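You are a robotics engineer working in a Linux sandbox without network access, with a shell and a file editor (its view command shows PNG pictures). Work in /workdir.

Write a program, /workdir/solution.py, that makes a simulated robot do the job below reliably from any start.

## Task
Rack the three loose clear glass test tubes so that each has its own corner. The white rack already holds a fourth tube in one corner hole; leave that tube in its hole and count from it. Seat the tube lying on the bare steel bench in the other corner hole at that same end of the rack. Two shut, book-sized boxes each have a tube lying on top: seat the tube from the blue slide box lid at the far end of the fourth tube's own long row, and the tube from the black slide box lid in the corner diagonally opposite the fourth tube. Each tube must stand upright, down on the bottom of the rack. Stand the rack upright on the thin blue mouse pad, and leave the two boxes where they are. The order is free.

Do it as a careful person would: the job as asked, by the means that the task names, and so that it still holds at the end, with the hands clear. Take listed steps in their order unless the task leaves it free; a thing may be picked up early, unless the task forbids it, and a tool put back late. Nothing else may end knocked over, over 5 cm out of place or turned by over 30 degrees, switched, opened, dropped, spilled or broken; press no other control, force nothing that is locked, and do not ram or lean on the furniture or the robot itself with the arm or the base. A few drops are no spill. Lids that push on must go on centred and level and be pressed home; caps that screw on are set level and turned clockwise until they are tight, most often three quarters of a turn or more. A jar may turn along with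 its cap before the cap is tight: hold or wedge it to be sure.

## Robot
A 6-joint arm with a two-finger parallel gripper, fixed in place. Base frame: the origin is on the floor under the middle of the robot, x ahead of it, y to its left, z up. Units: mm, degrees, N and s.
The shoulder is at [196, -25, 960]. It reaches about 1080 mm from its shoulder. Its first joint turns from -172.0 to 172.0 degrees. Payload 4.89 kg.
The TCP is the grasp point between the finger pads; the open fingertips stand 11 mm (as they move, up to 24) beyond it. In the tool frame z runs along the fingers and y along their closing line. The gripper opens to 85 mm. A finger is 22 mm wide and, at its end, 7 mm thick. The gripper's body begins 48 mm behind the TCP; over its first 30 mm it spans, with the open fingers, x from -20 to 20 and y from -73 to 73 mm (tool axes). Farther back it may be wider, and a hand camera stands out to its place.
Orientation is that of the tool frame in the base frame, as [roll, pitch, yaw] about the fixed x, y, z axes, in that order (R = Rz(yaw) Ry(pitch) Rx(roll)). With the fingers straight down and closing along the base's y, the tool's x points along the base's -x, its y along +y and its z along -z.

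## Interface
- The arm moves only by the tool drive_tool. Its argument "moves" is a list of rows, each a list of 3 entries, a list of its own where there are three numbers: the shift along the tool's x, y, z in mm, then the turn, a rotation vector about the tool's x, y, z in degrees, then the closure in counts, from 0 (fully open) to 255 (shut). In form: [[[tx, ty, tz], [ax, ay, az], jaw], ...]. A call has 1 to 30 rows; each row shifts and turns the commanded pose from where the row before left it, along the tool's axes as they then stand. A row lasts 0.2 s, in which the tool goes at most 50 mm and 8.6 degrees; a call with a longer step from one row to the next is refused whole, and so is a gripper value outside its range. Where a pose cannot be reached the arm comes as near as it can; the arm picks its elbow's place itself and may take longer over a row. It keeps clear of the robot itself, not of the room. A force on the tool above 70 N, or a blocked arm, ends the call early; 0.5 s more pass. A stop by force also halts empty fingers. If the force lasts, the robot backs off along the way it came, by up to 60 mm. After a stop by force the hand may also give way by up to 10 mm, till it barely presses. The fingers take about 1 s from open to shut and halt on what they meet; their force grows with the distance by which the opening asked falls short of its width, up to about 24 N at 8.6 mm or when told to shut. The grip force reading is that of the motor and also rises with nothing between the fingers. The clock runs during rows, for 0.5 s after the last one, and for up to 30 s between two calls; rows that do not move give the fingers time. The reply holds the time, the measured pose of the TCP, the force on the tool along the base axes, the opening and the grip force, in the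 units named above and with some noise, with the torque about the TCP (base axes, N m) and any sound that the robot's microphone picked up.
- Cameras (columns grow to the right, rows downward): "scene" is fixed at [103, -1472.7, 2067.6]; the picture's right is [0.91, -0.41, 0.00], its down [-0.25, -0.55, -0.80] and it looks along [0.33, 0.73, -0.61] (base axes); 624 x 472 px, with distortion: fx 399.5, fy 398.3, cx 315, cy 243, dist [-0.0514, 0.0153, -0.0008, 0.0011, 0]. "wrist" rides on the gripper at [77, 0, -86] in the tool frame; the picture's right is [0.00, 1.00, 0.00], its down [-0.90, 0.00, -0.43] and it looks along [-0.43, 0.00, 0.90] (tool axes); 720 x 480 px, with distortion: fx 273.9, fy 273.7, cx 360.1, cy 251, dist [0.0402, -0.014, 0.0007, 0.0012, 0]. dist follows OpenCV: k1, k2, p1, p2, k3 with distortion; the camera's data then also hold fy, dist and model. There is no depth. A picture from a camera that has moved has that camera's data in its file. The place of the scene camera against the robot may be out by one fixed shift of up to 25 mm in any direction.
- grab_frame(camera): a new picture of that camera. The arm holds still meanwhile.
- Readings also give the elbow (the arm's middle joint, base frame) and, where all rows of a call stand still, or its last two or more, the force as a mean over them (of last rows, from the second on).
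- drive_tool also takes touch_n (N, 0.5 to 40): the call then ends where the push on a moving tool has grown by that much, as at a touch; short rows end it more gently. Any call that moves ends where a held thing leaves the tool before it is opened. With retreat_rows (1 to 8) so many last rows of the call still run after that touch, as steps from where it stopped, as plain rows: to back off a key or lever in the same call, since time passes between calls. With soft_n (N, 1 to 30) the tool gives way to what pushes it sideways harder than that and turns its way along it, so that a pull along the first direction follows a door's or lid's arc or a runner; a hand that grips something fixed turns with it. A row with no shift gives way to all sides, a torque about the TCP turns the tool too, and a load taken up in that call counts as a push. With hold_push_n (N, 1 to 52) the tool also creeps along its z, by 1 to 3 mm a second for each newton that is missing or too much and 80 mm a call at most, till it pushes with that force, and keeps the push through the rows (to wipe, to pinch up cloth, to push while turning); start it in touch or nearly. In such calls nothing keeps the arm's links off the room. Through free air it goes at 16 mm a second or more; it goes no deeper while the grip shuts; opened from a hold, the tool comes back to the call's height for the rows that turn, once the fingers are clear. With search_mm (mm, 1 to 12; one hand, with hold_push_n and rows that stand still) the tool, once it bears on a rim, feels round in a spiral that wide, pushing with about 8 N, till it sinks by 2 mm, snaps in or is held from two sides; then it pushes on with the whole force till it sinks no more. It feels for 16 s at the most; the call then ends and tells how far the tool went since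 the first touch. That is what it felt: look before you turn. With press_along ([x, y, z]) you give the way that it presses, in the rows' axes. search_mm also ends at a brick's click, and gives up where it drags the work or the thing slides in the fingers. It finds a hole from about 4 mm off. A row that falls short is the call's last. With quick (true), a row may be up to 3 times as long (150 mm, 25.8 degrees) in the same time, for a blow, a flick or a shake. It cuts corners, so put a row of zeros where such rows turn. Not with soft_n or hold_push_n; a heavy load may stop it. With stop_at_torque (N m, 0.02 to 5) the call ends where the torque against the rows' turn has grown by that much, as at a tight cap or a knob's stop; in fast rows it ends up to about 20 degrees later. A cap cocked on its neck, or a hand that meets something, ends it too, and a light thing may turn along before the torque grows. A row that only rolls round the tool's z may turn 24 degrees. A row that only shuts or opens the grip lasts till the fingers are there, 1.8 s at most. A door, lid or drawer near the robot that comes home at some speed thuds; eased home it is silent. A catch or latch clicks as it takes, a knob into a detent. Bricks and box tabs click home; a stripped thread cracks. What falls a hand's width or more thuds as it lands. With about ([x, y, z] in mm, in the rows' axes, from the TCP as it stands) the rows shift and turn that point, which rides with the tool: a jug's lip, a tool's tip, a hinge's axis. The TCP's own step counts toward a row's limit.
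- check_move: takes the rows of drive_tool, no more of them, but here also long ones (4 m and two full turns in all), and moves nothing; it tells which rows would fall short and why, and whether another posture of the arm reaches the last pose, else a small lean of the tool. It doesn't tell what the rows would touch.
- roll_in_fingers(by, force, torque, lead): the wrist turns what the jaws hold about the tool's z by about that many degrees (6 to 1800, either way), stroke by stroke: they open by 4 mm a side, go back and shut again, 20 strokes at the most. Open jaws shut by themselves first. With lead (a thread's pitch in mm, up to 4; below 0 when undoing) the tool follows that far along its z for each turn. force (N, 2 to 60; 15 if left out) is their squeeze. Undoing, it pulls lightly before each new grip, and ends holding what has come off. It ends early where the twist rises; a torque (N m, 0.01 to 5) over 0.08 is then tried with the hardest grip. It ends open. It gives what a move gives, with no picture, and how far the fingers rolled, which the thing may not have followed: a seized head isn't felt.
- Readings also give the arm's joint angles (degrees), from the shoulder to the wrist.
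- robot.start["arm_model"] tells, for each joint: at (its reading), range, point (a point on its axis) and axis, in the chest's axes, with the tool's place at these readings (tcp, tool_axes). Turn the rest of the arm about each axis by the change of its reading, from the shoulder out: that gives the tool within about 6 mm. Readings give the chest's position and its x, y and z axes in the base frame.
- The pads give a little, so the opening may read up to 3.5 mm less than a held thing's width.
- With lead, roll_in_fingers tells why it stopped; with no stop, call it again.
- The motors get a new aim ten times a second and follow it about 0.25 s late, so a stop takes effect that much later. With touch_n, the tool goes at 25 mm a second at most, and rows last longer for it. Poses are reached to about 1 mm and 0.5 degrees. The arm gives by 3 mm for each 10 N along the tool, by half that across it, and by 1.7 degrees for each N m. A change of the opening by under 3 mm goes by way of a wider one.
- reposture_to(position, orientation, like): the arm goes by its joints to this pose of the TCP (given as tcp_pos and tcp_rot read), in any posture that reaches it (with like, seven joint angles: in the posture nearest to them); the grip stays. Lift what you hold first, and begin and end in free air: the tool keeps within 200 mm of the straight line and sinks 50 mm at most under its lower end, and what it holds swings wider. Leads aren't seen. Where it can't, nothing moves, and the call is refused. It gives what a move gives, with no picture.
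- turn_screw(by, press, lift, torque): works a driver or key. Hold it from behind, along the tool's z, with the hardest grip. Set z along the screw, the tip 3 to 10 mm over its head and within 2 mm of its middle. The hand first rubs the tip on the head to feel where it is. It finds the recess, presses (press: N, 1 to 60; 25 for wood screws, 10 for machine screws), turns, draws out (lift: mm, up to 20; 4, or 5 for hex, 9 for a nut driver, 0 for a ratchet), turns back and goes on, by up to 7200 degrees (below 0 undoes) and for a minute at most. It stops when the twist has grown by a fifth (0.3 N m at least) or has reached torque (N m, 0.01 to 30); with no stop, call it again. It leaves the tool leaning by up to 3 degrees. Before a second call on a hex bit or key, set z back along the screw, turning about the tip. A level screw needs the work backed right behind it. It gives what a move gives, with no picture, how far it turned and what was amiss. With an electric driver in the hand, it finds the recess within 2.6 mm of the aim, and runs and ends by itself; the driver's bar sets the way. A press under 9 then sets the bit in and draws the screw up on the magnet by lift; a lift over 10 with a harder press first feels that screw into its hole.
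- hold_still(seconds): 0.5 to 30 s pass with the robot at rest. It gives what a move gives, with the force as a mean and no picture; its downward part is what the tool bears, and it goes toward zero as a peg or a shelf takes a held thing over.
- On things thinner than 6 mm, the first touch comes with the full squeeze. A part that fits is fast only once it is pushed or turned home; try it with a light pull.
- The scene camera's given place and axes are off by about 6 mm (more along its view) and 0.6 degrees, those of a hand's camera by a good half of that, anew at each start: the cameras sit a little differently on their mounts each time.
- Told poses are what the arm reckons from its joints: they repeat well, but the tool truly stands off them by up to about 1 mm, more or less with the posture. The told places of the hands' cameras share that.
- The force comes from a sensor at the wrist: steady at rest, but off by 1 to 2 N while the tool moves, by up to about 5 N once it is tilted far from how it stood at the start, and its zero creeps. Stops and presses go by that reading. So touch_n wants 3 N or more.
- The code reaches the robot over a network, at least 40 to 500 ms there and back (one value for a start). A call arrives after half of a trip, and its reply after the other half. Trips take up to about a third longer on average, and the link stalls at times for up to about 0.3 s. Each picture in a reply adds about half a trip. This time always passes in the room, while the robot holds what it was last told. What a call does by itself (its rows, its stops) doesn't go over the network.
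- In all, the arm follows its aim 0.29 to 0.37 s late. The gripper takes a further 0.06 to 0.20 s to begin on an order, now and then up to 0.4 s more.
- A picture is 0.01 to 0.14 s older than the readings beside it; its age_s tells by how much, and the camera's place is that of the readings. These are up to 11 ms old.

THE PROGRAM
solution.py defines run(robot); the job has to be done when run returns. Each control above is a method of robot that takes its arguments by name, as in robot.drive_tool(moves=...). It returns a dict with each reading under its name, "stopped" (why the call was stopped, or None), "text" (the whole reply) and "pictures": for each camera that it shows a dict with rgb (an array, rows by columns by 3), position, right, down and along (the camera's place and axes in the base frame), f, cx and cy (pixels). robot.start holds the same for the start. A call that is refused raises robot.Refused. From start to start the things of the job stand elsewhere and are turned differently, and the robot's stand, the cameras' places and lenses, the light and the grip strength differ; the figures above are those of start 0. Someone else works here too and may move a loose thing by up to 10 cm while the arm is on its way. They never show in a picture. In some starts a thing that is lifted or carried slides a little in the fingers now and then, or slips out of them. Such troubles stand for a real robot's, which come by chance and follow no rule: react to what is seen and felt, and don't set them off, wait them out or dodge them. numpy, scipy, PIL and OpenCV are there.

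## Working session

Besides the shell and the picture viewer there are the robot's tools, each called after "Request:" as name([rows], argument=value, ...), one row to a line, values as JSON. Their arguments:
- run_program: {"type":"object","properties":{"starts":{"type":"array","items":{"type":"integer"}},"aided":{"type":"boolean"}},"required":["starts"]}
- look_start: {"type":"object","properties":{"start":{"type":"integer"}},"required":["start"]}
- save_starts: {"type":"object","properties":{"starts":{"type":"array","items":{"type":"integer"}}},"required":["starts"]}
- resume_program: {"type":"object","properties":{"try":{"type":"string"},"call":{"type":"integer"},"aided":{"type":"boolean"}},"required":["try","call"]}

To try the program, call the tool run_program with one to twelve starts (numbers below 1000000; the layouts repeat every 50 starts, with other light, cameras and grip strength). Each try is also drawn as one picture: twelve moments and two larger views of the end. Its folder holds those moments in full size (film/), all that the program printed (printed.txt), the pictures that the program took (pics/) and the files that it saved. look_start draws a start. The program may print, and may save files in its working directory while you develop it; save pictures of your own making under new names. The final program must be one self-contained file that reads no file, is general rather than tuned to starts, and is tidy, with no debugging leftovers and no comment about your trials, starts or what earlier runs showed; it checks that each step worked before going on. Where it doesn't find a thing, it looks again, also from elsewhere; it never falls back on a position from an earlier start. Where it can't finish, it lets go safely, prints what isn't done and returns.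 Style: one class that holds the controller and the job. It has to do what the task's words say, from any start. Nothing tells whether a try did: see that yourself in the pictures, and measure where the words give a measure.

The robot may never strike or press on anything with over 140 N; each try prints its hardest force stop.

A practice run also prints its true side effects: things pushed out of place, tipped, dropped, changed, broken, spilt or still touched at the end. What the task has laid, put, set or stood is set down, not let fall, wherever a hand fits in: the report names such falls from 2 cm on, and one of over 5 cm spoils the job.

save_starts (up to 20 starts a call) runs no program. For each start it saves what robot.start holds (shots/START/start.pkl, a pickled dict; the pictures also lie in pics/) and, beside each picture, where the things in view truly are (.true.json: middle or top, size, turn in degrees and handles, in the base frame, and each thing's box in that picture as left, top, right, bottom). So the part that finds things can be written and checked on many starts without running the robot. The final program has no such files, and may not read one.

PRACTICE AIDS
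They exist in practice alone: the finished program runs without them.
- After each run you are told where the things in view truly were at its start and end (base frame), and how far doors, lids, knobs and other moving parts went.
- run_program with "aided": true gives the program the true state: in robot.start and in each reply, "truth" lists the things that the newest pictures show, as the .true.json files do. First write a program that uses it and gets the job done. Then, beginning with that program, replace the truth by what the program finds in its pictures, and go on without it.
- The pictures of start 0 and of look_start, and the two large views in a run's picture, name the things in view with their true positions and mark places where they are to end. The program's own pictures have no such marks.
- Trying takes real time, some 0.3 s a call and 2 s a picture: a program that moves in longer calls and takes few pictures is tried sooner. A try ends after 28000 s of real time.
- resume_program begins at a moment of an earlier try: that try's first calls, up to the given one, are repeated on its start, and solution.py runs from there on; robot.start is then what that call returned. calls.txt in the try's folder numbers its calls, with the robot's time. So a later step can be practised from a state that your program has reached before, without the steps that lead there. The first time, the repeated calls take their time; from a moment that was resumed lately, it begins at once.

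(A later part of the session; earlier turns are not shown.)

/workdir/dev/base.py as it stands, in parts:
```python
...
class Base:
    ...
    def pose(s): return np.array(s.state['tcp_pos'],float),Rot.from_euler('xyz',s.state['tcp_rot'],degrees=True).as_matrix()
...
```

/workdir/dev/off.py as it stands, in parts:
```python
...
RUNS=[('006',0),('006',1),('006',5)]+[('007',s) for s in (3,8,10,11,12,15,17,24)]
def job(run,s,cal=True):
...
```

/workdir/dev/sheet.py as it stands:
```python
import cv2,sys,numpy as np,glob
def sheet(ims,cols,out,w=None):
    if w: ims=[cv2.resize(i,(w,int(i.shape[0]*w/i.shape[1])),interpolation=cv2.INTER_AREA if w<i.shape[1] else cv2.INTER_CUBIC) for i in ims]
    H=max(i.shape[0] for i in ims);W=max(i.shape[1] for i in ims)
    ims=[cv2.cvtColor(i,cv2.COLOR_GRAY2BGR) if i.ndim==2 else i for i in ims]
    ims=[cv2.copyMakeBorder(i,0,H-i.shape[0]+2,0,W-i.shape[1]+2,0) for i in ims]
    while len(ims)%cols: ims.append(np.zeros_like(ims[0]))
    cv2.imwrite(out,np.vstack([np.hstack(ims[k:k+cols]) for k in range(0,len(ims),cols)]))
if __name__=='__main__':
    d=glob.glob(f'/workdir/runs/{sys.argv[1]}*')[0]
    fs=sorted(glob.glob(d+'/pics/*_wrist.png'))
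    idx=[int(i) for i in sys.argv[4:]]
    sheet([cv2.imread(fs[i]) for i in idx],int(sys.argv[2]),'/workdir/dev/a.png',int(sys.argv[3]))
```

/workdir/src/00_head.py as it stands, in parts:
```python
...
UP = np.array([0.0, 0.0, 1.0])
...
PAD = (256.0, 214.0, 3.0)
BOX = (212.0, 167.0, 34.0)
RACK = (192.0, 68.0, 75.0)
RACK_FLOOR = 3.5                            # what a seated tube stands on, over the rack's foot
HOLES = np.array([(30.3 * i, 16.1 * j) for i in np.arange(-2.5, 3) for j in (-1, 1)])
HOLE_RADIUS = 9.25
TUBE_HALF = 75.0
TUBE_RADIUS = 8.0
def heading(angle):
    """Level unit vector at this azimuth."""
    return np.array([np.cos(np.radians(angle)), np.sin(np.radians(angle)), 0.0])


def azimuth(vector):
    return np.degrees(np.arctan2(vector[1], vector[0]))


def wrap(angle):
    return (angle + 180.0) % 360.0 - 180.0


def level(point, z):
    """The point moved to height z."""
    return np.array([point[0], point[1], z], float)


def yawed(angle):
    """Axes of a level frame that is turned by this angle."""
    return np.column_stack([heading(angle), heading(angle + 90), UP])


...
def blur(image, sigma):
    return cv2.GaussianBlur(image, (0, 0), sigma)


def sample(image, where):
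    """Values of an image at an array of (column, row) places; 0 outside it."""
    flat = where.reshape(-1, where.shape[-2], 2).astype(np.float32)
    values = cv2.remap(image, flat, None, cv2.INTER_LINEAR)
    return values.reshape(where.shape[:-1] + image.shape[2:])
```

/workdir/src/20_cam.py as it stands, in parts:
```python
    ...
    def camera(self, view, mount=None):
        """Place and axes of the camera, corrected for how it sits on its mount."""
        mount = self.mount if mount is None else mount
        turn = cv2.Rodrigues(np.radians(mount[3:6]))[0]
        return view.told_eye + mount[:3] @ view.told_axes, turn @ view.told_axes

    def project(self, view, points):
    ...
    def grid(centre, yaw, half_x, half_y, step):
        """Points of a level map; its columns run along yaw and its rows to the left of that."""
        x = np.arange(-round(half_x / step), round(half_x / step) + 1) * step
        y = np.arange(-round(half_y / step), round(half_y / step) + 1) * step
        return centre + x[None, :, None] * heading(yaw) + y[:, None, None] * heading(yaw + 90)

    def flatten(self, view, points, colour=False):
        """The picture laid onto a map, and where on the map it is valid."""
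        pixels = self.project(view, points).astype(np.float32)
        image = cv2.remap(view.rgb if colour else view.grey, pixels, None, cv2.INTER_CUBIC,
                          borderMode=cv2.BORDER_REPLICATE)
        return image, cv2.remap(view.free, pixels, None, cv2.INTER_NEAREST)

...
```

View /workdir/dev/a.png

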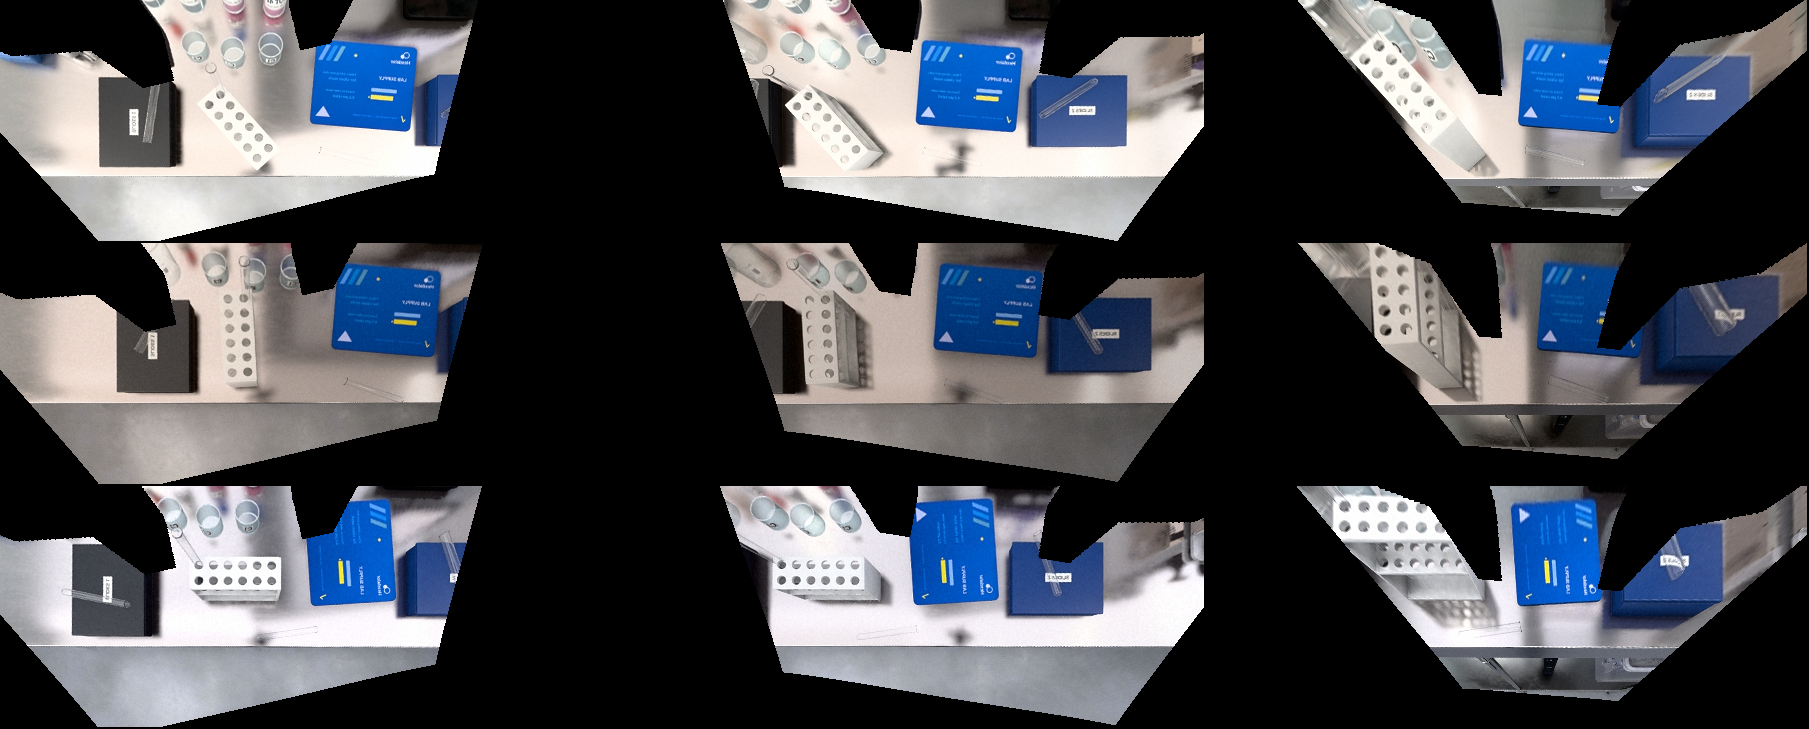

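```bash
cd /workdir/src; cat > 30_slab.py <<'E'
    # ------------------------------------------------------------------ seeing the opaque things

    def fuse(self, views, points, feature, colour=False):
        """Mean over the views of a feature of the flattened pictures; 0 where none sees the map."""
        total, count = 0.0, 0.0
        for view in views:
            image, valid = self.flatten(view, points, colour)
            total, count = total + feature(view, image) * valid, count + valid
        return np.float32(total / np.maximum(count, 1))

    @staticmethod
    def best_match(feature, points, kernel, angles, allowed):
        """Place, angle and score at which a turned kernel(x, y) matches a feature map best."""
        step = np.linalg.norm(points[0, 1] - points[0, 0])
        offsets = np.arange(-int(185 / step), int(185 / step) + 1) * step
        x, y = np.meshgrid(offsets, offsets)
        best = (None, 0.0, -np.inf)
        for angle in angles:
            cos, sin, _ = heading(angle)
            weights = np.float32(kernel(x * cos + y * sin, y * cos - x * sin))
            score = np.where(allowed, cv2.filter2D(feature, -1, weights, borderType=cv2.BORDER_CONSTANT), -9)
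            cell = np.unravel_index(score.argmax(), score.shape)
            if score[cell] > best[2]:
                best = (points[cell], float(angle), float(score[cell]))
        return best

    def find_slab(self, views, kind, centre, radius):
        """The pad or a box, by its colour and outline, within a radius of a place; or None."""
        size = PAD if kind == "pad" else BOX

        def likeness(view, image):
            red, green, blue = np.moveaxis(np.maximum(blur(image, 1.0), 1.0), -1, 0)
            white = np.percentile(view.grey[::4, ::4], 92)
            if kind == "pad":
                alike = (red < 0.1 * blue) & (blue > 0.3 * white)
            elif kind == "blue":
                alike = (red > 0.1 * blue) & (red < 0.6 * blue) & (green > 1.12 * red)
            else:
                alike = (np.abs(red - blue) < 0.3 * green) & (green > 0.13 * white) & (green < 0.5 * white)
            return 2.0 * alike - 1.0

        def kernel(x, y):
            outside = np.maximum(np.abs(x) - size[0] / 2, np.abs(y) - size[1] / 2)
            inner, ring = (outside < 0) & (outside > -45), (outside >= 0) & (outside < 18)
            return 0.6 * inner / inner.sum() - 0.4 * ring / ring.sum()

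        angles = np.arange(0, 180, 6.0)
        for step in (6.0, 2.0):
            points = self.grid(level(centre, self.bench + size[2]), 0, radius + 180, radius + 180, step)
            allowed = (np.linalg.norm((points - centre)[..., :2], axis=-1) <= radius) & (
                np.linalg.norm((points - self.base)[..., :2], axis=-1) < 1020)
            centre, yaw, score = self.best_match(self.fuse(views, points, likeness, True), points,
                                                 kernel, angles, allowed)
            radius, angles = 14.0, yaw + np.arange(-6, 6.1, 1.5)
        if score < 0.5:
            return None
        return Record(at=level(centre, self.bench), yaw=yaw, size=size, score=score)

    def find_edge(self, views, things):
        """The bench's front edge: the longest straight step between the robot and these things."""
        middle = level(np.mean([thing.at for thing in things], 0), self.bench)
        step, best = 3.0, (-1.0, None, None)

        def rise(_, image):
            return np.minimum(np.abs(cv2.Sobel(image, cv2.CV_32F, 0, 1, scale=0.125)), 6.0)

        ends = [thing.at for thing in things]
        along = azimuth(max((a - b for a in ends for b in ends), key=np.linalg.norm))
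        if heading(along + 90) @ (middle - self.base) < 0:
            along += 180
        for yaw in along + np.arange(-16, 16.1, 0.5):
            points = self.grid(middle - 230 * heading(yaw + 90), yaw, 450, 170, step)
            nearest = min(thing.at @ heading(yaw + 90) - self.extent(thing, yaw + 90) for thing in things)
            score = self.fuse(views, points, rise).mean(1)
            score = (score - cv2.blur(score[:, None], (1, 15))[:, 0]) * (
                points[:, 0] @ heading(yaw + 90) < nearest + 25)
            if score.max() > best[0]:
                best = (score.max(), points[score.argmax(), points.shape[1] // 2], yaw)
        return Record(at=best[1], yaw=best[2], inward=heading(best[2] + 90), score=best[0])

    @staticmethod
    def extent(thing, angle):
        """Half the width of a thing's footprint along an azimuth."""
        return np.abs(heading(angle - thing.yaw)[:2]) @ thing.size[:2] / 2

    @staticmethod
    def slopes(image, sigma, softness):
        """Gradient of an image, levelled off so that faint edges count nearly as much as strong ones."""
        smooth = blur(image, sigma)
        gradient = np.dstack([cv2.Sobel(smooth, cv2.CV_32F, 1, 0), cv2.Sobel(smooth, cv2.CV_32F, 0, 1)]) / 8
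        return gradient / np.sqrt((gradient ** 2).sum(-1, keepdims=True) + softness ** 2)

    def find_rack(self, views, centre, radius, foot):
        """The rack standing at height foot, by the pattern of dark holes in its top; or None."""
        step = 1.5
        points = self.grid(level(centre, foot + RACK[2]), 0, radius + 110, radius + 110, step)
        x, y = np.meshgrid(*[np.arange(-9, 10) * step] * 2)
        ring = np.exp(-((np.hypot(x, y) - HOLE_RADIUS) / 1.5) ** 2)
        ring = np.float32([x, y] / np.maximum(np.hypot(x, y), 1) * ring / ring.sum())

        def holes(_, image):
            slope = self.slopes(image, 0.7, 2.0)
            return cv2.filter2D(slope[..., 0], -1, ring[0]) + cv2.filter2D(slope[..., 1], -1, ring[1])

        feature = blur(np.maximum(self.fuse(views, points, holes), 0), 1.0)
        margin, best = int(84 / step), (-1.0, None, None)
        rows, cols = feature.shape
        for yaw in np.arange(0, 180, 2.0):
            shifts = np.int32(np.round(HOLES @ yawed(yaw)[:2, :2].T / step)) + margin
            score = sum(feature[r:r + rows - 2 * margin, c:c + cols - 2 * margin] for c, r in shifts) / 12
            row, col = np.unravel_index(score.argmax(), score.shape)
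            if score[row, col] > best[0]:
                best = (score[row, col], points[row + margin, col + margin], yaw)
        if best[0] < 0.2:
            return None
        return self.fit_rack(views, Record(at=level(best[1], foot), yaw=best[2], size=RACK, rough=best[0]))

    def fit_rack(self, views, rack):
        """Refine a rack's place on the rims of its holes."""
        step = 0.5
        points = self.grid(rack.at + RACK[2] * UP, rack.yaw, 105, 45, step)
        slope = sum(self.slopes(image, 1.5, 2.5) * valid[..., None] for image, valid in
                    (self.flatten(view, points) for view in views)) / len(views)
        normals = np.array([heading(a)[:2] for a in range(0, 360, 10)])
        middle = (np.array(points.shape[1::-1]) - 1) / 2

        def rims(pose):
            centres = HOLES @ yawed(pose[2])[:2, :2].T + pose[:2]
            return (sample(slope, (centres[:, None] + HOLE_RADIUS * normals) / step + middle) * normals).sum(-1)

        fit = minimize(lambda pose: -rims(pose).mean(), np.zeros(3), method="Nelder-Mead",
                       options={"initial_simplex": np.r_[np.zeros((1, 3)), np.eye(3)], "xatol": 0.03})
        rack.at = rack.at + yawed(rack.yaw)[:, :2] @ fit.x[:2]
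        rack.yaw, rack.score = rack.yaw + fit.x[2], -fit.fun
        return rack

E
cd ../dev; python3 - <<'E'
from off import *
np.set_printoptions(precision=1,suppress=True,linewidth=200)
def d(a,t,sym=180): return 'None' if a is None else f"{(a.at-t.at)[:2]}{(a.yaw-t.yaw+sym/2)%sym-sym/2:.1f} {a.score:.2f}"
for run,s in RUNS:
    j,V,T=job(run,s,False);t=time.time()
    S={k:j.find_slab(V['survey'],k,j.base,1020) for k in ('pad','blue','black')}
    e=j.find_edge(V['survey'],list(S.values()))
    print(s,d(S['pad'],T['pad']),d(S['blue'],T['bluebox']),d(S['black'],T['blackbox']),'edge',e.yaw,round((T['blackbox'].at-e.at)@heading(-45)),round(e.score,1),round(time.time()-t,1))
    j,V,T=job(run,s);t=time.time()
    r=j.find_rack(V['survey'],(S['blue'].at+S['black'].at)/2,520,850)
    print('    ',d(r,T['rack']),round(r.rough,2),round(time.time()-t,1),*[d(j.find_rack([v],T['rack'].at,120,850),T['rack']) for v in V['rack']], j.find_rack(V['survey'],T['pad'].at+[100,100,0],170,850))
E
```

```text
0 [-5.  1.]-0.5 0.70 [-12.3   1.7]0.0 0.80 [-4.  9.]1.5 0.90 edge 224.99746686817312 131 3.1 1.8
     [-1.8 -0.5]-0.5 0.64 0.74 0.6 [-1.3  0.3]-0.7 0.93 [-1.5  0.3]-0.9 0.93 namespace(at=array([ 978.5, -296.4,  850. ]), yaw=np.float64(39.92655934132004), size=(192.0, 68.0, 75.0), rough=np.float32(0.20601411), score=np.float64(0.04356961220779384))
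1 [1. 6.]-0.5 0.71 [-5.3  5.7]0.0 0.79 [ 3. 11.]1.5 0.87 edge 225.10083579042148 131 3.1 1.7
     [-0.9  0.9]-0.3 0.72 0.85 0.6 [-1.   0.7]-0.3 0.97 [-0.7  1. ]-0.3 0.97 None
5 [6. 4.]-0.5 0.72 [1.7 2.7]1.5 0.83 [6. 2.]0.0 0.87 edge 225.21627884614415 128 3.3 1.8
     [ 0.2 -0.6]0.2 0.69 0.84 0.6 [ 0.7 -0.7]-0.1 0.97 [ 0.9 -0.8]-0.1 0.96 None
3 [7. 1.]-0.5 0.67 [ 1.7 -0.3]1.5 0.71 [8. 1.]0.0 0.87 edge 225.21008939175394 123 3.2 1.7
     [ 0.3 -0.6]0.1 0.70 0.81 0.6 [ 1.2 -0.5]0.0 0.89 [ 1.1 -0.5]0.0 0.97 namespace(at=array([ 986.9, -373.1,  850. ]), yaw=np.float64(142.4960350175431), size=(192.0, 68.0, 75.0), rough=np.float32(0.28687665), score=np.float64(0.04702825386703303))
8 [4. 3.]-0.5 0.77 [1.7 3.7]0.0 0.80 [4. 1.]1.5 0.87 edge 225.22242565585722 129 3.0 1.8
     [ 0.3 -0.5]-0.2 0.66 0.78 0.6 [ 0.7 -0.1]-0.5 0.95 [ 0.5 -0. ]-0.5 0.95 None
10 [ 4. -5.]0.5 0.75 [ 1.7 -3.3]0.0 0.79 [2. 0.]0.0 0.89 edge 224.8202440082585 125 2.9 1.7
     [ 1.2 -0.2]-0.1 0.70 0.78 0.6 [ 1.  -0.1]-0.2 0.98 [ 0.8 -0.1]-0.2 0.98 namespace(at=array([ 956.8, -576. ,  850. ]), yaw=np.float64(42.59383984535098), size=(192.0, 68.0, 75.0), rough=np.float32(0.20282339), score=np.float64(0.04771316055173372))
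11 [ 3. -1.]-0.5 0.71 [-2.3 -2.3]0.0 0.81 [-6. -5.]-1.5 0.87 edge 224.93706450660807 129 3.1 1.7
     [-0.6 -1.4]-0.4 0.68 0.85 0.6 [-0.3 -1.1]-0.6 0.97 [-0.5 -1.1]-0.7 0.97 namespace(at=array([ 978.1, -546.9,  850. ]), yaw=np.float64(37.59298562171345), size=(192.0, 68.0, 75.0), rough=np.float32(0.20391937), score=np.float64(0.04408007422785644))
12 [-1. -3.]-2.0 0.71 [-6.3 -2.3]0.0 0.78 [-2.  3.]0.0 0.89 edge 224.90838811354337 127 3.2 1.7
     [-0.4 -0.3]0.3 0.64 0.78 0.6 [-0.3 -0.5]0.1 0.96 [-0.4 -0.7]0.1 0.97 namespace(at=array([ 989., -624.,  850.]), yaw=np.float64(46.11513773067173), size=(192.0, 68.0, 75.0), rough=np.float32(0.22960062), score=np.float64(0.054770742341785555))
15 [-9.  0.]0.0 0.71 [-8.3 -2.3]0.0 0.73 [-6.  3.]-1.5 0.90 edge 224.81268274986365 132 2.7 1.7
     [-0.   0.8]-0.1 0.69 0.84 0.6 [0.3 0.3]-0.7 0.97 [0.1 0.4]-0.5 0.97 namespace(at=array([ 946.5, -366.6,  850. ]), yaw=np.float64(41.71033197080679), size=(192.0, 68.0, 75.0), rough=np.float32(0.25374565), score=np.float64(0.04597928691271483))
17 [-1.  1.]-0.5 0.76 [-6.3  0.7]0.0 0.83 [-2.  4.]0.0 0.87 edge 225.01136214352593 131 2.8 1.7
     [ 0.9 -0.2]0.0 0.73 0.83 0.6 [ 0.9 -0.1]-0.1 0.99 [ 1.  -0.2]-0.0 0.99 namespace(at=array([ 874.7, -481. ,  850. ]), yaw=np.float64(45.933182379444055), size=(192.0, 68.0, 75.0), rough=np.float32(0.2272923), score=np.float64(0.09457427099652538))
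24 [-1. -1.]0.5 0.69 [-4.3 -1.3]1.5 0.78 [2. 4.]1.5 0.87 edge 225.50443868429227 129 3.3 1.7
     [-0.8 -0.3]0.0 0.68 0.78 0.6 [-1.2 -0.7]-0.2 0.96 [-1.3 -0.7]-0.3 0.97 namespace(at=array([ 949.9, -331.3,  850. ]), yaw=np.float64(158.4345785268169), size=(192.0, 68.0, 75.0), rough=np.float32(0.23692381), score=np.float64(0.03648934268008295))
```

```bash
cd /workdir/src; python3 - <<'E'
s=open('30_slab.py').read()
s=s.replace("""        if best[0] < 0.2:
            return None
        return self.fit_rack(views, Record(at=level(best[1], foot), yaw=best[2], size=RACK, rough=best[0]))
""","""        if best[0] < 0.35:
            return None
        rack = self.fit_rack(views, Record(at=level(best[1], foot), yaw=best[2], size=RACK))
        return rack if rack.score > 0.35 else None
""")
open('30_slab.py','w').write(s)
E
cat > 32_tube.py <<'E'
    # ------------------------------------------------------------------ seeing glass

    def spot_tubes(self, views, centre, radius, allowed=None, count=3):
        """Likely lying tubes at the centre's height, best first: long pairs of fine parallel lines.

        allowed(view, points) tells where on the map a tube may show in that view.
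        """
        step = 1.0
        points = self.grid(centre, 0, radius + 80, radius + 80, step)
        size, middle = len(points), len(points) // 2
        rows = np.arange(size)
        maps = []
        for view in views:
            image, valid = self.flatten(view, points)
            if allowed:
                valid = valid * allowed(view, points)
            if valid.sum() > 4000:
                eye = self.camera(view)[0]
                fine = np.abs(cv2.Sobel(cv2.blur(image, (13, 1)), cv2.CV_32F, 0, 2, ksize=3))
                maps.append((image, valid, eye, max(3.5 * np.median(fine[valid > 0]), 2.5)))
        near = np.hypot(*np.meshgrid(rows - middle, rows - middle)) * step <= radius
        peaks = []
        for yaw in np.arange(0, 180, 2.0) if maps else ():
            turn = cv2.getRotationMatrix2D((middle, middle), yaw, 1.0)
            total, seen = 0.0, 0.0
            for image, valid, eye, grain in maps:
                turned = cv2.blur(cv2.warpAffine(image, turn, (size, size), flags=cv2.INTER_CUBIC), (13, 1))
                free = cv2.erode(cv2.warpAffine(valid, turn, (size, size), flags=cv2.INTER_NEAREST),
                                 np.ones((5, 15), np.uint8))
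                fine = cv2.blur(cv2.Sobel(turned, cv2.CV_32F, 0, 2, ksize=3) ** 2, (1, 3))
                line = fine / (fine + np.float32(grain ** 2))
                aside = (rows - middle) * step - (eye - centre) @ heading(yaw + 90)
                half = TUBE_RADIUS * np.hypot(1, aside / (eye[2] - centre[2]))
                inner, outer = ([np.clip(np.int32(rows + side * width / step + 0.5), 0, size - 1)
                                 for side in (-1, 1)] for width in (half * 0.95, half * 1.35 + 2))
                both = free[inner[0]] * free[inner[1]]
                pair = (np.minimum(line[inner[0]], line[inner[1]]) - (line[outer[0]] + line[outer[1]]) / 2) * both
                total, seen = total + pair, seen + both
            length = (int(136 / step), 1)
            score = cv2.blur(total, length) / np.sqrt(np.maximum(cv2.blur(seen, length), 1) * len(maps)) * near
            for _ in range(count):
                row, col = np.unravel_index(score.argmax(), score.shape)
                place = centre + yawed(yaw)[:, :2] @ [col - middle, row - middle] * step
                peaks.append(Record(at=place, yaw=yaw, score=float(score[row, col])))
                score[max(row - 20, 0):row + 20, max(col - 120, 0):col + 120] = 0
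        return self.distinct(peaks, count)

    @staticmethod
    def distinct(tubes, count):
        """The best of these sightings that are not the same tube over again."""
        kept = []
        for tube in sorted(tubes, key=lambda tube: -tube.score):
            gaps = [np.abs((tube.at - other.at) @ yawed(other.yaw)) for other in kept]
            if len(kept) < count and all(gap[0] > 110 or gap[1] > 25 for gap in gaps):
                kept.append(tube)
        return kept

    def creases(self, view):
        """Per pixel, how clearly a fine line runs in each of twelve directions (0 to 1)."""
        if not hasattr(view, "creases"):
            smooth = blur(view.grey, 0.75)
            xx, xy, yy = (cv2.Sobel(smooth, cv2.CV_32F, *order, ksize=3) for order in ((2, 0), (1, 1), (0, 2)))
            layers = []
            for angle in np.arange(0, 180, 15.0):
                cos, sin, _ = heading(angle)
                stroke = np.zeros((9, 9), np.float32)
                for t in np.linspace(-2.5, 2.5, 21):
                    stroke += np.outer(*(np.maximum(1 - np.abs(np.arange(-4, 5) - t * d), 0) for d in (sin, cos)))
                across = np.float32(sin * sin * xx - 2 * sin * cos * xy + cos * cos * yy)
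                layers.append(cv2.filter2D(across, -1, stroke / stroke.sum()) ** 2)
            power = np.dstack(layers)
            grain = max(8 * np.median(power[::3, ::3][view.free[::3, ::3] > 0]), 3.0)
            around = blur(power.mean(-1), 1.5)[..., None]
            view.creases = np.float32(power / (power + grain + 0.7 * around))
        return view.creases

    def trace(self, view, curves):
        """How clearly each point of these curves (..., n, 3) lies on a line, and if it is in view."""
        pixels = self.project(view, curves)
        tangent = np.gradient(pixels, axis=-2)
        layer = np.int32(np.round(np.degrees(np.arctan2(tangent[..., 1], tangent[..., 0])) / 15)) % 12
        creases = self.creases(view)
        pixels = np.clip(pixels, 0, np.array(creases.shape[1::-1]) - 1.001)
        col, row = np.int32(pixels[..., 0]), np.int32(pixels[..., 1])
        u, v = pixels[..., 0] - col, pixels[..., 1] - row
        value = ((creases[row, col, layer] * (1 - u) + creases[row, col + 1, layer] * u) * (1 - v)
                 + (creases[row + 1, col, layer] * (1 - u) + creases[row + 1, col + 1, layer] * u) * v)
        return value, view.free[row, col]

    def outline(self, view, part, ends, axis, grow=0.0, stretch=(0, 1)):
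        """Curves that a part of a tube shows in a view, for an array of places of that part.

        "wall" is a stretch of both flanks, measured along the axis from each place; "mouth" is the
        rim; "foot" is the round end. The axis points out of the tube at the end that is meant.
        """
        sight = ends - self.camera(view)[0]
        side = np.cross(sight, axis)
        side /= np.linalg.norm(side, axis=-1, keepdims=True)
        ends, sight, side = ends[..., None, :], sight[..., None, :], side[..., None, :]
        radius = TUBE_RADIUS - 0.4 + grow
        if part == "wall":
            line = ends + np.linspace(*stretch, 40)[:, None] * axis[..., None, :]
            return np.stack([line - radius * side, line + radius * side], -3)
        if part == "mouth":
            turn = np.linspace(0, 2 * np.pi, 33)[:, None]
            return ends - 0.6 * axis + (radius + 0.5) * (np.cos(turn) * side + np.sin(turn) * np.cross(axis, side))
        turn = np.linspace(0.1, np.pi - 0.1, 20)[:, None]
        out = np.cross(side, sight)
        out /= np.linalg.norm(out, axis=-1, keepdims=True)
        return ends - TUBE_RADIUS * axis + radius * (np.cos(turn) * side + np.sin(turn) * out)

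    def evidence(self, views, part, ends, axis, stretch=(0, 1)):
        """How much better a part's outline fits the views than one drawn just outside it."""
        total, seen = 0.0, 0.0
        for view in views:
            value, free = self.trace(view, self.outline(view, part, ends, axis, 0.0, stretch))
            outside = self.trace(view, self.outline(view, part, ends, axis, 2.8, stretch))[0]
            value, free = ((a.reshape(ends.shape[:-1] + (-1,))) for a in (value - 0.7 * outside, free))
            total, seen = total + (value * free).mean(-1), seen + free.mean(-1)
        return total / np.maximum(seen, 0.5 * len(views))

    def fit_tube(self, views, guess, slack=40.0):
        """Refine a lying tube in close views; its yaw then points from its foot to its mouth.

        score tells how well the flanks fit, ends how well the ends do, and sure by how much
        better they do than those of the tube turned end for end.
        """
        at, yaw = guess.at, guess.yaw
        for span, fine in ((4.0, 0.5), (0.6, 0.15)):
            shifts, turns = np.meshgrid(*[np.arange(-span, span + 0.01, fine)] * 2)
            places = at + shifts.reshape(-1, 1) * heading(yaw + 90)
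            axes = np.array([heading(yaw + 0.8 * turn) for turn in turns.ravel()])
            walls = self.evidence(views, "wall", places, axes, (-60, 60))
            at, yaw = places[walls.argmax()], azimuth(axes[walls.argmax()])
        slides = np.arange(-slack, slack + 0.01, 0.4)[:, None] * heading(yaw)
        fits = []
        for way in (yaw, yaw + 180):
            axis = heading(way)
            mouth = self.evidence(views, "mouth", at + slides + TUBE_HALF * axis, axis)
            foot = self.evidence(views, "foot", at + slides - TUBE_HALF * axis, -axis)
            score = mouth + cv2.dilate(foot[:, None], np.ones((5, 1)))[:, 0]
            fits.append((score.max() / 2, at + slides[score.argmax()], way))
        (ends, at, yaw), other = sorted(fits, key=lambda fit: -fit[0])
        return Record(at=at, yaw=wrap(yaw), score=walls.max(), ends=ends, sure=ends - other[0])

    def standing_tubes(self, views, rack, corners):
        """For each corner hole, how clearly a seated tube shows in it, mouth up."""
        leans = np.stack(np.meshgrid(*[np.arange(-8, 8.1, 0.8)] * 2, [0.0]), -1).reshape(-1, 3)
        above = RACK_FLOOR + 2 * TUBE_HALF - RACK[2]
        scores = []
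        for corner in corners:
            mouths = self.hole(rack, corner) + above * UP + leans
            axes = (above * UP + 0.85 * leans) / np.linalg.norm(above * UP + 0.85 * leans, axis=1, keepdims=True)
            rim = self.evidence(views, "mouth", mouths, UP)
            wall = self.evidence(views, "wall", mouths, axes, (-above + 12, -8))
            scores.append((0.65 * rim + 0.35 * wall).max())
        return np.array(scores)

    @staticmethod
    def hole(rack, corner):
        """Middle of a corner hole in the rack's top; a corner is a pair of signs along its axes."""
        return rack.at + yawed(rack.yaw) @ np.r_[HOLES[-1] * corner, RACK[2]]

E
cd ../dev; cat > t_tube.py <<'E'
from off import *
np.set_printoptions(precision=1,suppress=True,linewidth=200)
def d(a,t,sym=180):
    e=(a.at-t.at)@yawed(t.yaw);return f"[{e[0]:.0f} {e[1]:.1f} {(a.yaw-t.yaw+sym/2)%sym-sym/2:.1f}]{a.score:.2f}"
for run,s in RUNS:
    j,V,T=job(run,s);t=time.time()
    C=[(-1,-1),(-1,1),(1,-1),(1,1)]
    r=j.find_rack(V['rack'],T['rack'].at,20,850);r.yaw=T['rack'].yaw+(r.yaw-T['rack'].yaw+90)%180-90
    print(s,'4th',*[j.standing_tubes(v,r,C)*100 for v in (V['rack'][:1],V['rack'][1:],V['rack'])])
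    for k,n in enumerate(('bench','blue','black')):
        t=T[n];z=858.2 if n=='bench' else 892.2;t.at[2]=z
        own=lambda vs:[v for v in vs if np.linalg.norm((v.told_eye-t.at)[:2])<90]
        v1,v2,v3=own(V['tube1']),own(V['tube2']),own(V.get('tube3',[]))
        t0=time.time();c=j.spot_tubes(v1,t.at+[20,20,0],90)
        o=[]
        for vs in (v1,v2,v3,v1+v2+v3):
            if vs: f=j.fit_tube(vs,c[0]);o.append(d(f,t,360)+f' e{f.ends:.2f} s{f.sure:.2f}')
        print('  ',n,d(c[0],t),f'{c[1].score:.2f} |',*o,round(time.time()-t0,1))
E
python3 t_tube.py
```

```text
0 4th [40.9 15.1 17.6 15.1] [48.  17.5 20.  17.1] [44.4 15.6 18.7 14.6]
   bench [-4 0.6 0.0]0.69 0.10 | [3 1.0 0.3]0.54 e0.40 s0.16 [1 -0.2 0.4]0.58 e0.44 s0.17 [1 1.1 0.0]0.52 e0.43 s0.19 0.6
   blue [14 1.0 -2.0]0.71 0.11 | [1 1.9 -3.5]0.44 e0.28 s0.02 [2 -0.7 -0.8]0.66 e0.48 s0.15 [2 -0.7 -0.7]0.51 e0.43 s0.18 0.5
   black [3 0.3 -1.0]0.66 0.30 | [0 -1.9 -0.1]0.54 e0.35 s0.06 [-0 0.6 -0.4]0.59 e0.62 s0.30 [-0 -0.2 -1.5]0.44 e0.41 s0.09 0.5
1 4th [45.9 16.1 13.7 13.1] [40.2 13.6 13.  10.8] [42.6 13.4 11.  11.6]
   bench [1 2.4 0.0]0.61 0.06 | [1 1.8 0.6]0.40 e0.40 s0.13 [3 1.7 0.3]0.55 e0.44 s0.10 [1 1.6 0.4]0.47 e0.38 s0.10 0.5
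   blue [8 -0.6 0.0]0.75 0.17 | [3 -2.7 0.4]0.42 e0.29 s0.01 [2 -1.0 -0.4]0.63 e0.40 s0.12 [-0 -0.9 -0.4]0.48 e0.33 s0.07 0.5
   black [-36 -66.5 -50.0]0.83 0.72 | [-49 -52.0 -49.1]0.73 e0.19 s0.05 [-42 -60.7 -48.9]0.43 e0.17 s0.03 [-41 -61.0 -49.0]0.58 e0.18 s0.04 0.5
5 4th [34.7 14.1 20.6 21.8] [34.4 15.3 23.8 22. ] [34.3 13.5 21.5 21. ]
   bench [-1 0.0 0.0]0.84 0.21 | [0 -1.1 -0.5]0.52 e0.38 s0.12 [1 0.3 -0.9]0.60 e0.52 s0.17 [2 0.2 -0.9]0.52 e0.44 s0.13 0.5
   blue [-6 0.6 -1.0]0.89 0.21 | [0 -1.4 -0.6]0.58 e0.39 s0.09 [2 0.4 -0.6]0.83 e0.64 s0.29 [0 0.4 -0.6]0.59 e0.48 s0.20 0.5
   black [-57 -41.7 -89.0]0.70 0.53 | [-55 -76.9 -87.9]0.62 e0.29 s0.06 [-55 -66.1 -87.8]0.40 e0.25 s0.02 [-55 -77.3 -87.9]0.48 e0.23 s0.01 0.4
3 4th [32.5 11.4 10.2 18.4] [33.4 14.1 13.1 17.2] [29.5  9.2  9.  16.7]
   bench [13 2.1 -1.0]0.72 0.08 | [1 1.5 -0.3]0.49 e0.39 s0.17 [5 1.8 178.6]0.49 e0.19 s0.02 [-1 2.4 -0.5]0.49 e0.37 s0.17 [0 1.1 -0.3]0.47 e0.32 s0.15 0.6
   blue [-5 0.6 0.0]0.88 0.24 | [-2 2.9 -0.1]0.63 e0.36 s0.05 [-2 0.6 0.0]0.75 e0.55 s0.24 [-3 0.7 0.0]0.78 e0.51 s0.26 [-2 0.7 -0.1]0.60 e0.46 s0.26 0.6
   black [-6 -0.0 1.0]0.89 0.35 | [-2 2.1 0.2]0.51 e0.30 s0.00 [-2 -0.0 0.4]0.79 e0.53 s0.22 [-1 -0.2 0.5]0.74 e0.55 s0.27 [-1 -0.2 0.4]0.68 e0.47 s0.25 0.7
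8 4th [35.1 16.7 20.7 20.3] [31.8 16.8 17.6 16.9] [33.4 15.7 18.3 17.9]
   bench [13 1.2 0.0]0.52 0.05 | [1 0.5 -2.0]0.35 e0.38 s0.12 [2 0.8 0.1]0.50 e0.40 s0.09 [0 1.6 -0.1]0.53 e0.37 s0.16 [0 1.4 -0.9]0.46 e0.39 s0.18 0.7
   blue [2 1.7 -1.0]0.80 0.18 | [-2 -0.4 -0.5]0.52 e0.32 s0.04 [1 1.7 -0.4]0.77 e0.44 s0.10 [0 1.5 -0.2]0.77 e0.47 s0.23 [0 1.5 -0.3]0.65 e0.39 s0.13 0.7
   black [0 0.8 1.0]0.72 0.16 | [1 2.4 -0.4]0.48 e0.29 s0.03 [1 0.1 -0.4]0.67 e0.46 s0.17 [-2 -0.0 -0.2]0.66 e0.43 s0.19 [-2 0.1 -0.3]0.59 e0.38 s0.17 0.7
10 4th [31.7 13.7 20.2 19.4] [34.2 11.8 20.8 17.6] [32.2 11.  19.8 18.2]
   bench [12 1.7 1.0]0.75 0.36 | [5 2.4 178.3]0.48 e0.23 s0.01 [1 1.5 0.1]0.60 e0.58 s0.24 [-1 2.0 -0.1]0.53 e0.41 s0.20 [0 1.8 0.3]0.52 e0.41 s0.18 0.7
   blue [8 0.2 0.0]0.88 0.21 | [-1 0.2 0.0]0.44 e0.44 s0.08 [2 0.4 -0.4]0.65 e0.49 s0.16 [2 0.6 -0.3]0.65 e0.50 s0.21 [2 0.6 -0.3]0.59 e0.47 s0.19 0.7
   black [8 1.1 -1.0]0.63 0.17 | [-0 -0.9 -0.0]0.41 e0.33 s0.01 [-0 0.7 0.2]0.58 e0.49 s0.10 [-2 0.7 0.3]0.67 e0.50 s0.21 [-1 0.7 0.3]0.54 e0.47 s0.18 0.7
11 4th [31.4 11.4 19.3 22.6] [33.6 10.7 18.5 21.4] [31.7  7.7 17.4 21.1]
   bench [17 0.3 -4.0]0.47 0.08 | [3 3.6 174.3]0.41 e0.26 s0.04 [3 2.6 176.2]0.42 e0.27 s0.06 [-2 -1.2 -0.3]0.45 e0.35 s0.13 [-1 -1.3 -0.3]0.41 e0.34 s0.12 0.6
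   blue [8 -0.3 -1.0]0.75 0.18 | [-1 1.8 -0.9]0.45 e0.30 s0.01 [-1 -0.3 -0.4]0.76 e0.51 s0.21 [-0 -0.1 -0.4]0.71 e0.53 s0.24 [-0 -0.3 -0.4]0.62 e0.44 s0.20 0.6
   black [6 0.7 -2.0]0.64 0.09 | [-2 -0.1 -0.5]0.50 e0.41 s0.09 [2 0.7 0.3]0.57 e0.54 s0.25 [-1 0.5 0.1]0.59 e0.45 s0.25 [-1 0.5 0.1]0.53 e0.44 s0.22 0.7
12 4th [23.  16.3 13.5 22.9] [24.  15.9 13.6 24. ] [21.8 13.1 12.9 23.1]
   bench [3 1.1 -1.0]0.63 0.22 | [0 1.6 -0.6]0.37 e0.36 s0.09 [1 1.1 -1.0]0.60 e0.39 s0.09 [-1 1.3 -0.2]0.47 e0.45 s0.20 [0 1.3 -0.8]0.46 e0.37 s0.12 0.8
   blue [-1 -0.2 -1.0]0.68 0.17 | [2 -2.2 0.6]0.47 e0.38 s0.12 [1 -0.4 0.1]0.63 e0.50 s0.19 [1 -0.1 0.2]0.63 e0.56 s0.33 [1 -0.2 0.1]0.51 e0.45 s0.24 0.8
   black [0 -0.2 -1.0]0.80 0.58 | [2 -2.7 0.1]0.52 e0.39 s0.10 [2 -0.5 0.1]0.75 e0.49 s0.23 [0 -0.3 0.0]0.81 e0.56 s0.25 [0 -0.3 0.1]0.61 e0.46 s0.23 0.7
15 4th [33.4 14.4 18.5 23.8] [32.6 12.9 19.4 22. ] [31.5 13.6 17.3 21.6]
   bench [7 0.9 -1.0]0.84 0.19 | [2 3.0 0.0]0.43 e0.30 s0.03 [1 0.3 1.1]0.55 e0.36 s0.08 [-0 1.1 -0.2]0.56 e0.45 s0.19 [-0 1.3 0.4]0.51 e0.38 s0.14 0.7
   blue [-6 -1.3 1.0]0.77 0.21 | [7 -3.6 0.2]0.47 e0.27 s0.04 [-0 -1.3 0.2]0.72 e0.48 s0.19 [0 -1.3 0.2]0.74 e0.56 s0.30 [0 -1.3 0.2]0.65 e0.43 s0.21 0.7
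   black [8 -0.2 -1.0]0.85 0.70 | [1 1.5 -0.3]0.51 e0.37 s0.05 [0 -0.5 0.1]0.76 e0.50 s0.17 [-1 -0.5 -0.3]0.71 e0.46 s0.20 [-1 -0.5 -0.2]0.62 e0.40 s0.14 0.8
17 4th [35.6 11.6 13.8 11.7] [34.7 16.1 14.9 13.1] [34.1 13.8 11.9 11.4]
   bench [-9 -0.4 -1.0]0.49 0.21 | [1 -0.3 -0.1]0.46 e0.40 s0.19 [3 -1.3 -1.1]0.65 e0.48 s0.19 [1 -1.5 -0.3]0.46 e0.41 s0.20 [1 -1.5 -0.3]0.45 e0.40 s0.18 0.7
   blue [-2 0.7 0.0]0.73 0.17 | [-2 1.0 -0.1]0.49 e0.37 s0.06 [1 0.6 -0.1]0.59 e0.44 s0.10 [2 1.6 0.3]0.61 e0.47 s0.20 [2 0.9 -0.4]0.55 e0.41 s0.14 0.7
   black [8 -0.5 -1.0]0.74 0.19 | [1 -0.9 -0.2]0.53 e0.37 s0.10 [1 -0.9 -0.1]0.67 e0.49 s0.20 [1 -0.8 -0.4]0.65 e0.45 s0.20 [1 -0.8 -0.4]0.62 e0.42 s0.21 0.6
24 4th [33.6 15.6 17.  17.3] [33.  14.5 16.8 20.9] [32.7 14.1 15.1 18.5]
   bench [1 -0.1 -1.0]0.74 0.14 | [1 1.7 -0.3]0.48 e0.31 s0.05 [1 -0.2 -0.4]0.56 e0.57 s0.25 [0 -0.2 -0.2]0.61 e0.43 s0.21 [0 -0.2 -0.3]0.55 e0.44 s0.18 0.8
   blue [-3 1.3 0.0]0.72 0.15 | [-2 2.8 0.3]0.47 e0.41 s0.14 [1 1.1 0.8]0.57 e0.48 s0.09 [-0 0.6 0.2]0.60 e0.56 s0.26 [-2 0.6 0.3]0.49 e0.47 s0.24 0.7
   black [-1 -0.0 -1.0]0.81 0.19 | [-2 -2.2 -0.3]0.52 e0.42 s0.01 [2 -0.2 -0.3]0.68 e0.56 s0.20 [1 -0.4 -0.6]0.64 e0.50 s0.25 [1 -0.2 -0.4]0.56 e0.45 s0.18 0.6
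```

```bash
cd /workdir/dev; python3 - <<'E'
from off import *
np.set_printoptions(precision=2,suppress=True,linewidth=200)
ims=[];ims2=[]
for run,s in RUNS:
    j,V,T=job(run,s)
    r=j.find_rack(V['rack'],T['rack'].at,20,850);r.yaw=T['rack'].yaw+(r.yaw-T['rack'].yaw+90)%180-90
    for v in V['rack']:
        im,_=j.flatten(v,j.grid(level(j.hole(r,(-1,-1)),1003.5),r.yaw,20,20,0.25),True);im=np.uint8(np.clip(im,0,255))[:,:,::-1].copy()
        cv2.drawMarker(im,(80,80),(0,0,255),0,8)
        for a in range(0,360,30): cv2.circle(im,tuple(np.int32(80+4*8.1*heading(a)[:2])),1,(0,255,0),-1)
        ims.append(im)
sheet(ims,11,'a.png')
j,V,T=job('007',11)
for run,s in RUNS[3:9]:
    j,V,T=job(run,s)
    for n in ('bench','black'):
      t=T[n];t.at[2]=858.2 if n=='bench' else 892.2
      for tag in ('tube1','tube2'):
        v=[v for v in V[tag] if np.linalg.norm((v.told_eye-t.at)[:2])<90][0]
        im,_=j.flatten(v,j.grid(t.at,t.yaw,88,15,0.37),True);ims2.append(np.uint8(np.clip(im,0,255))[:,:,::-1].copy())
sheet(ims2,4,'b.png')
cv2.imwrite('a.png',np.vstack([cv2.copyMakeBorder(i,0,0,0,1930-i.shape[1],0) for i in (cv2.imread('a.png'),cv2.imread('b.png'))]))
E
```

```text
(no output)
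```

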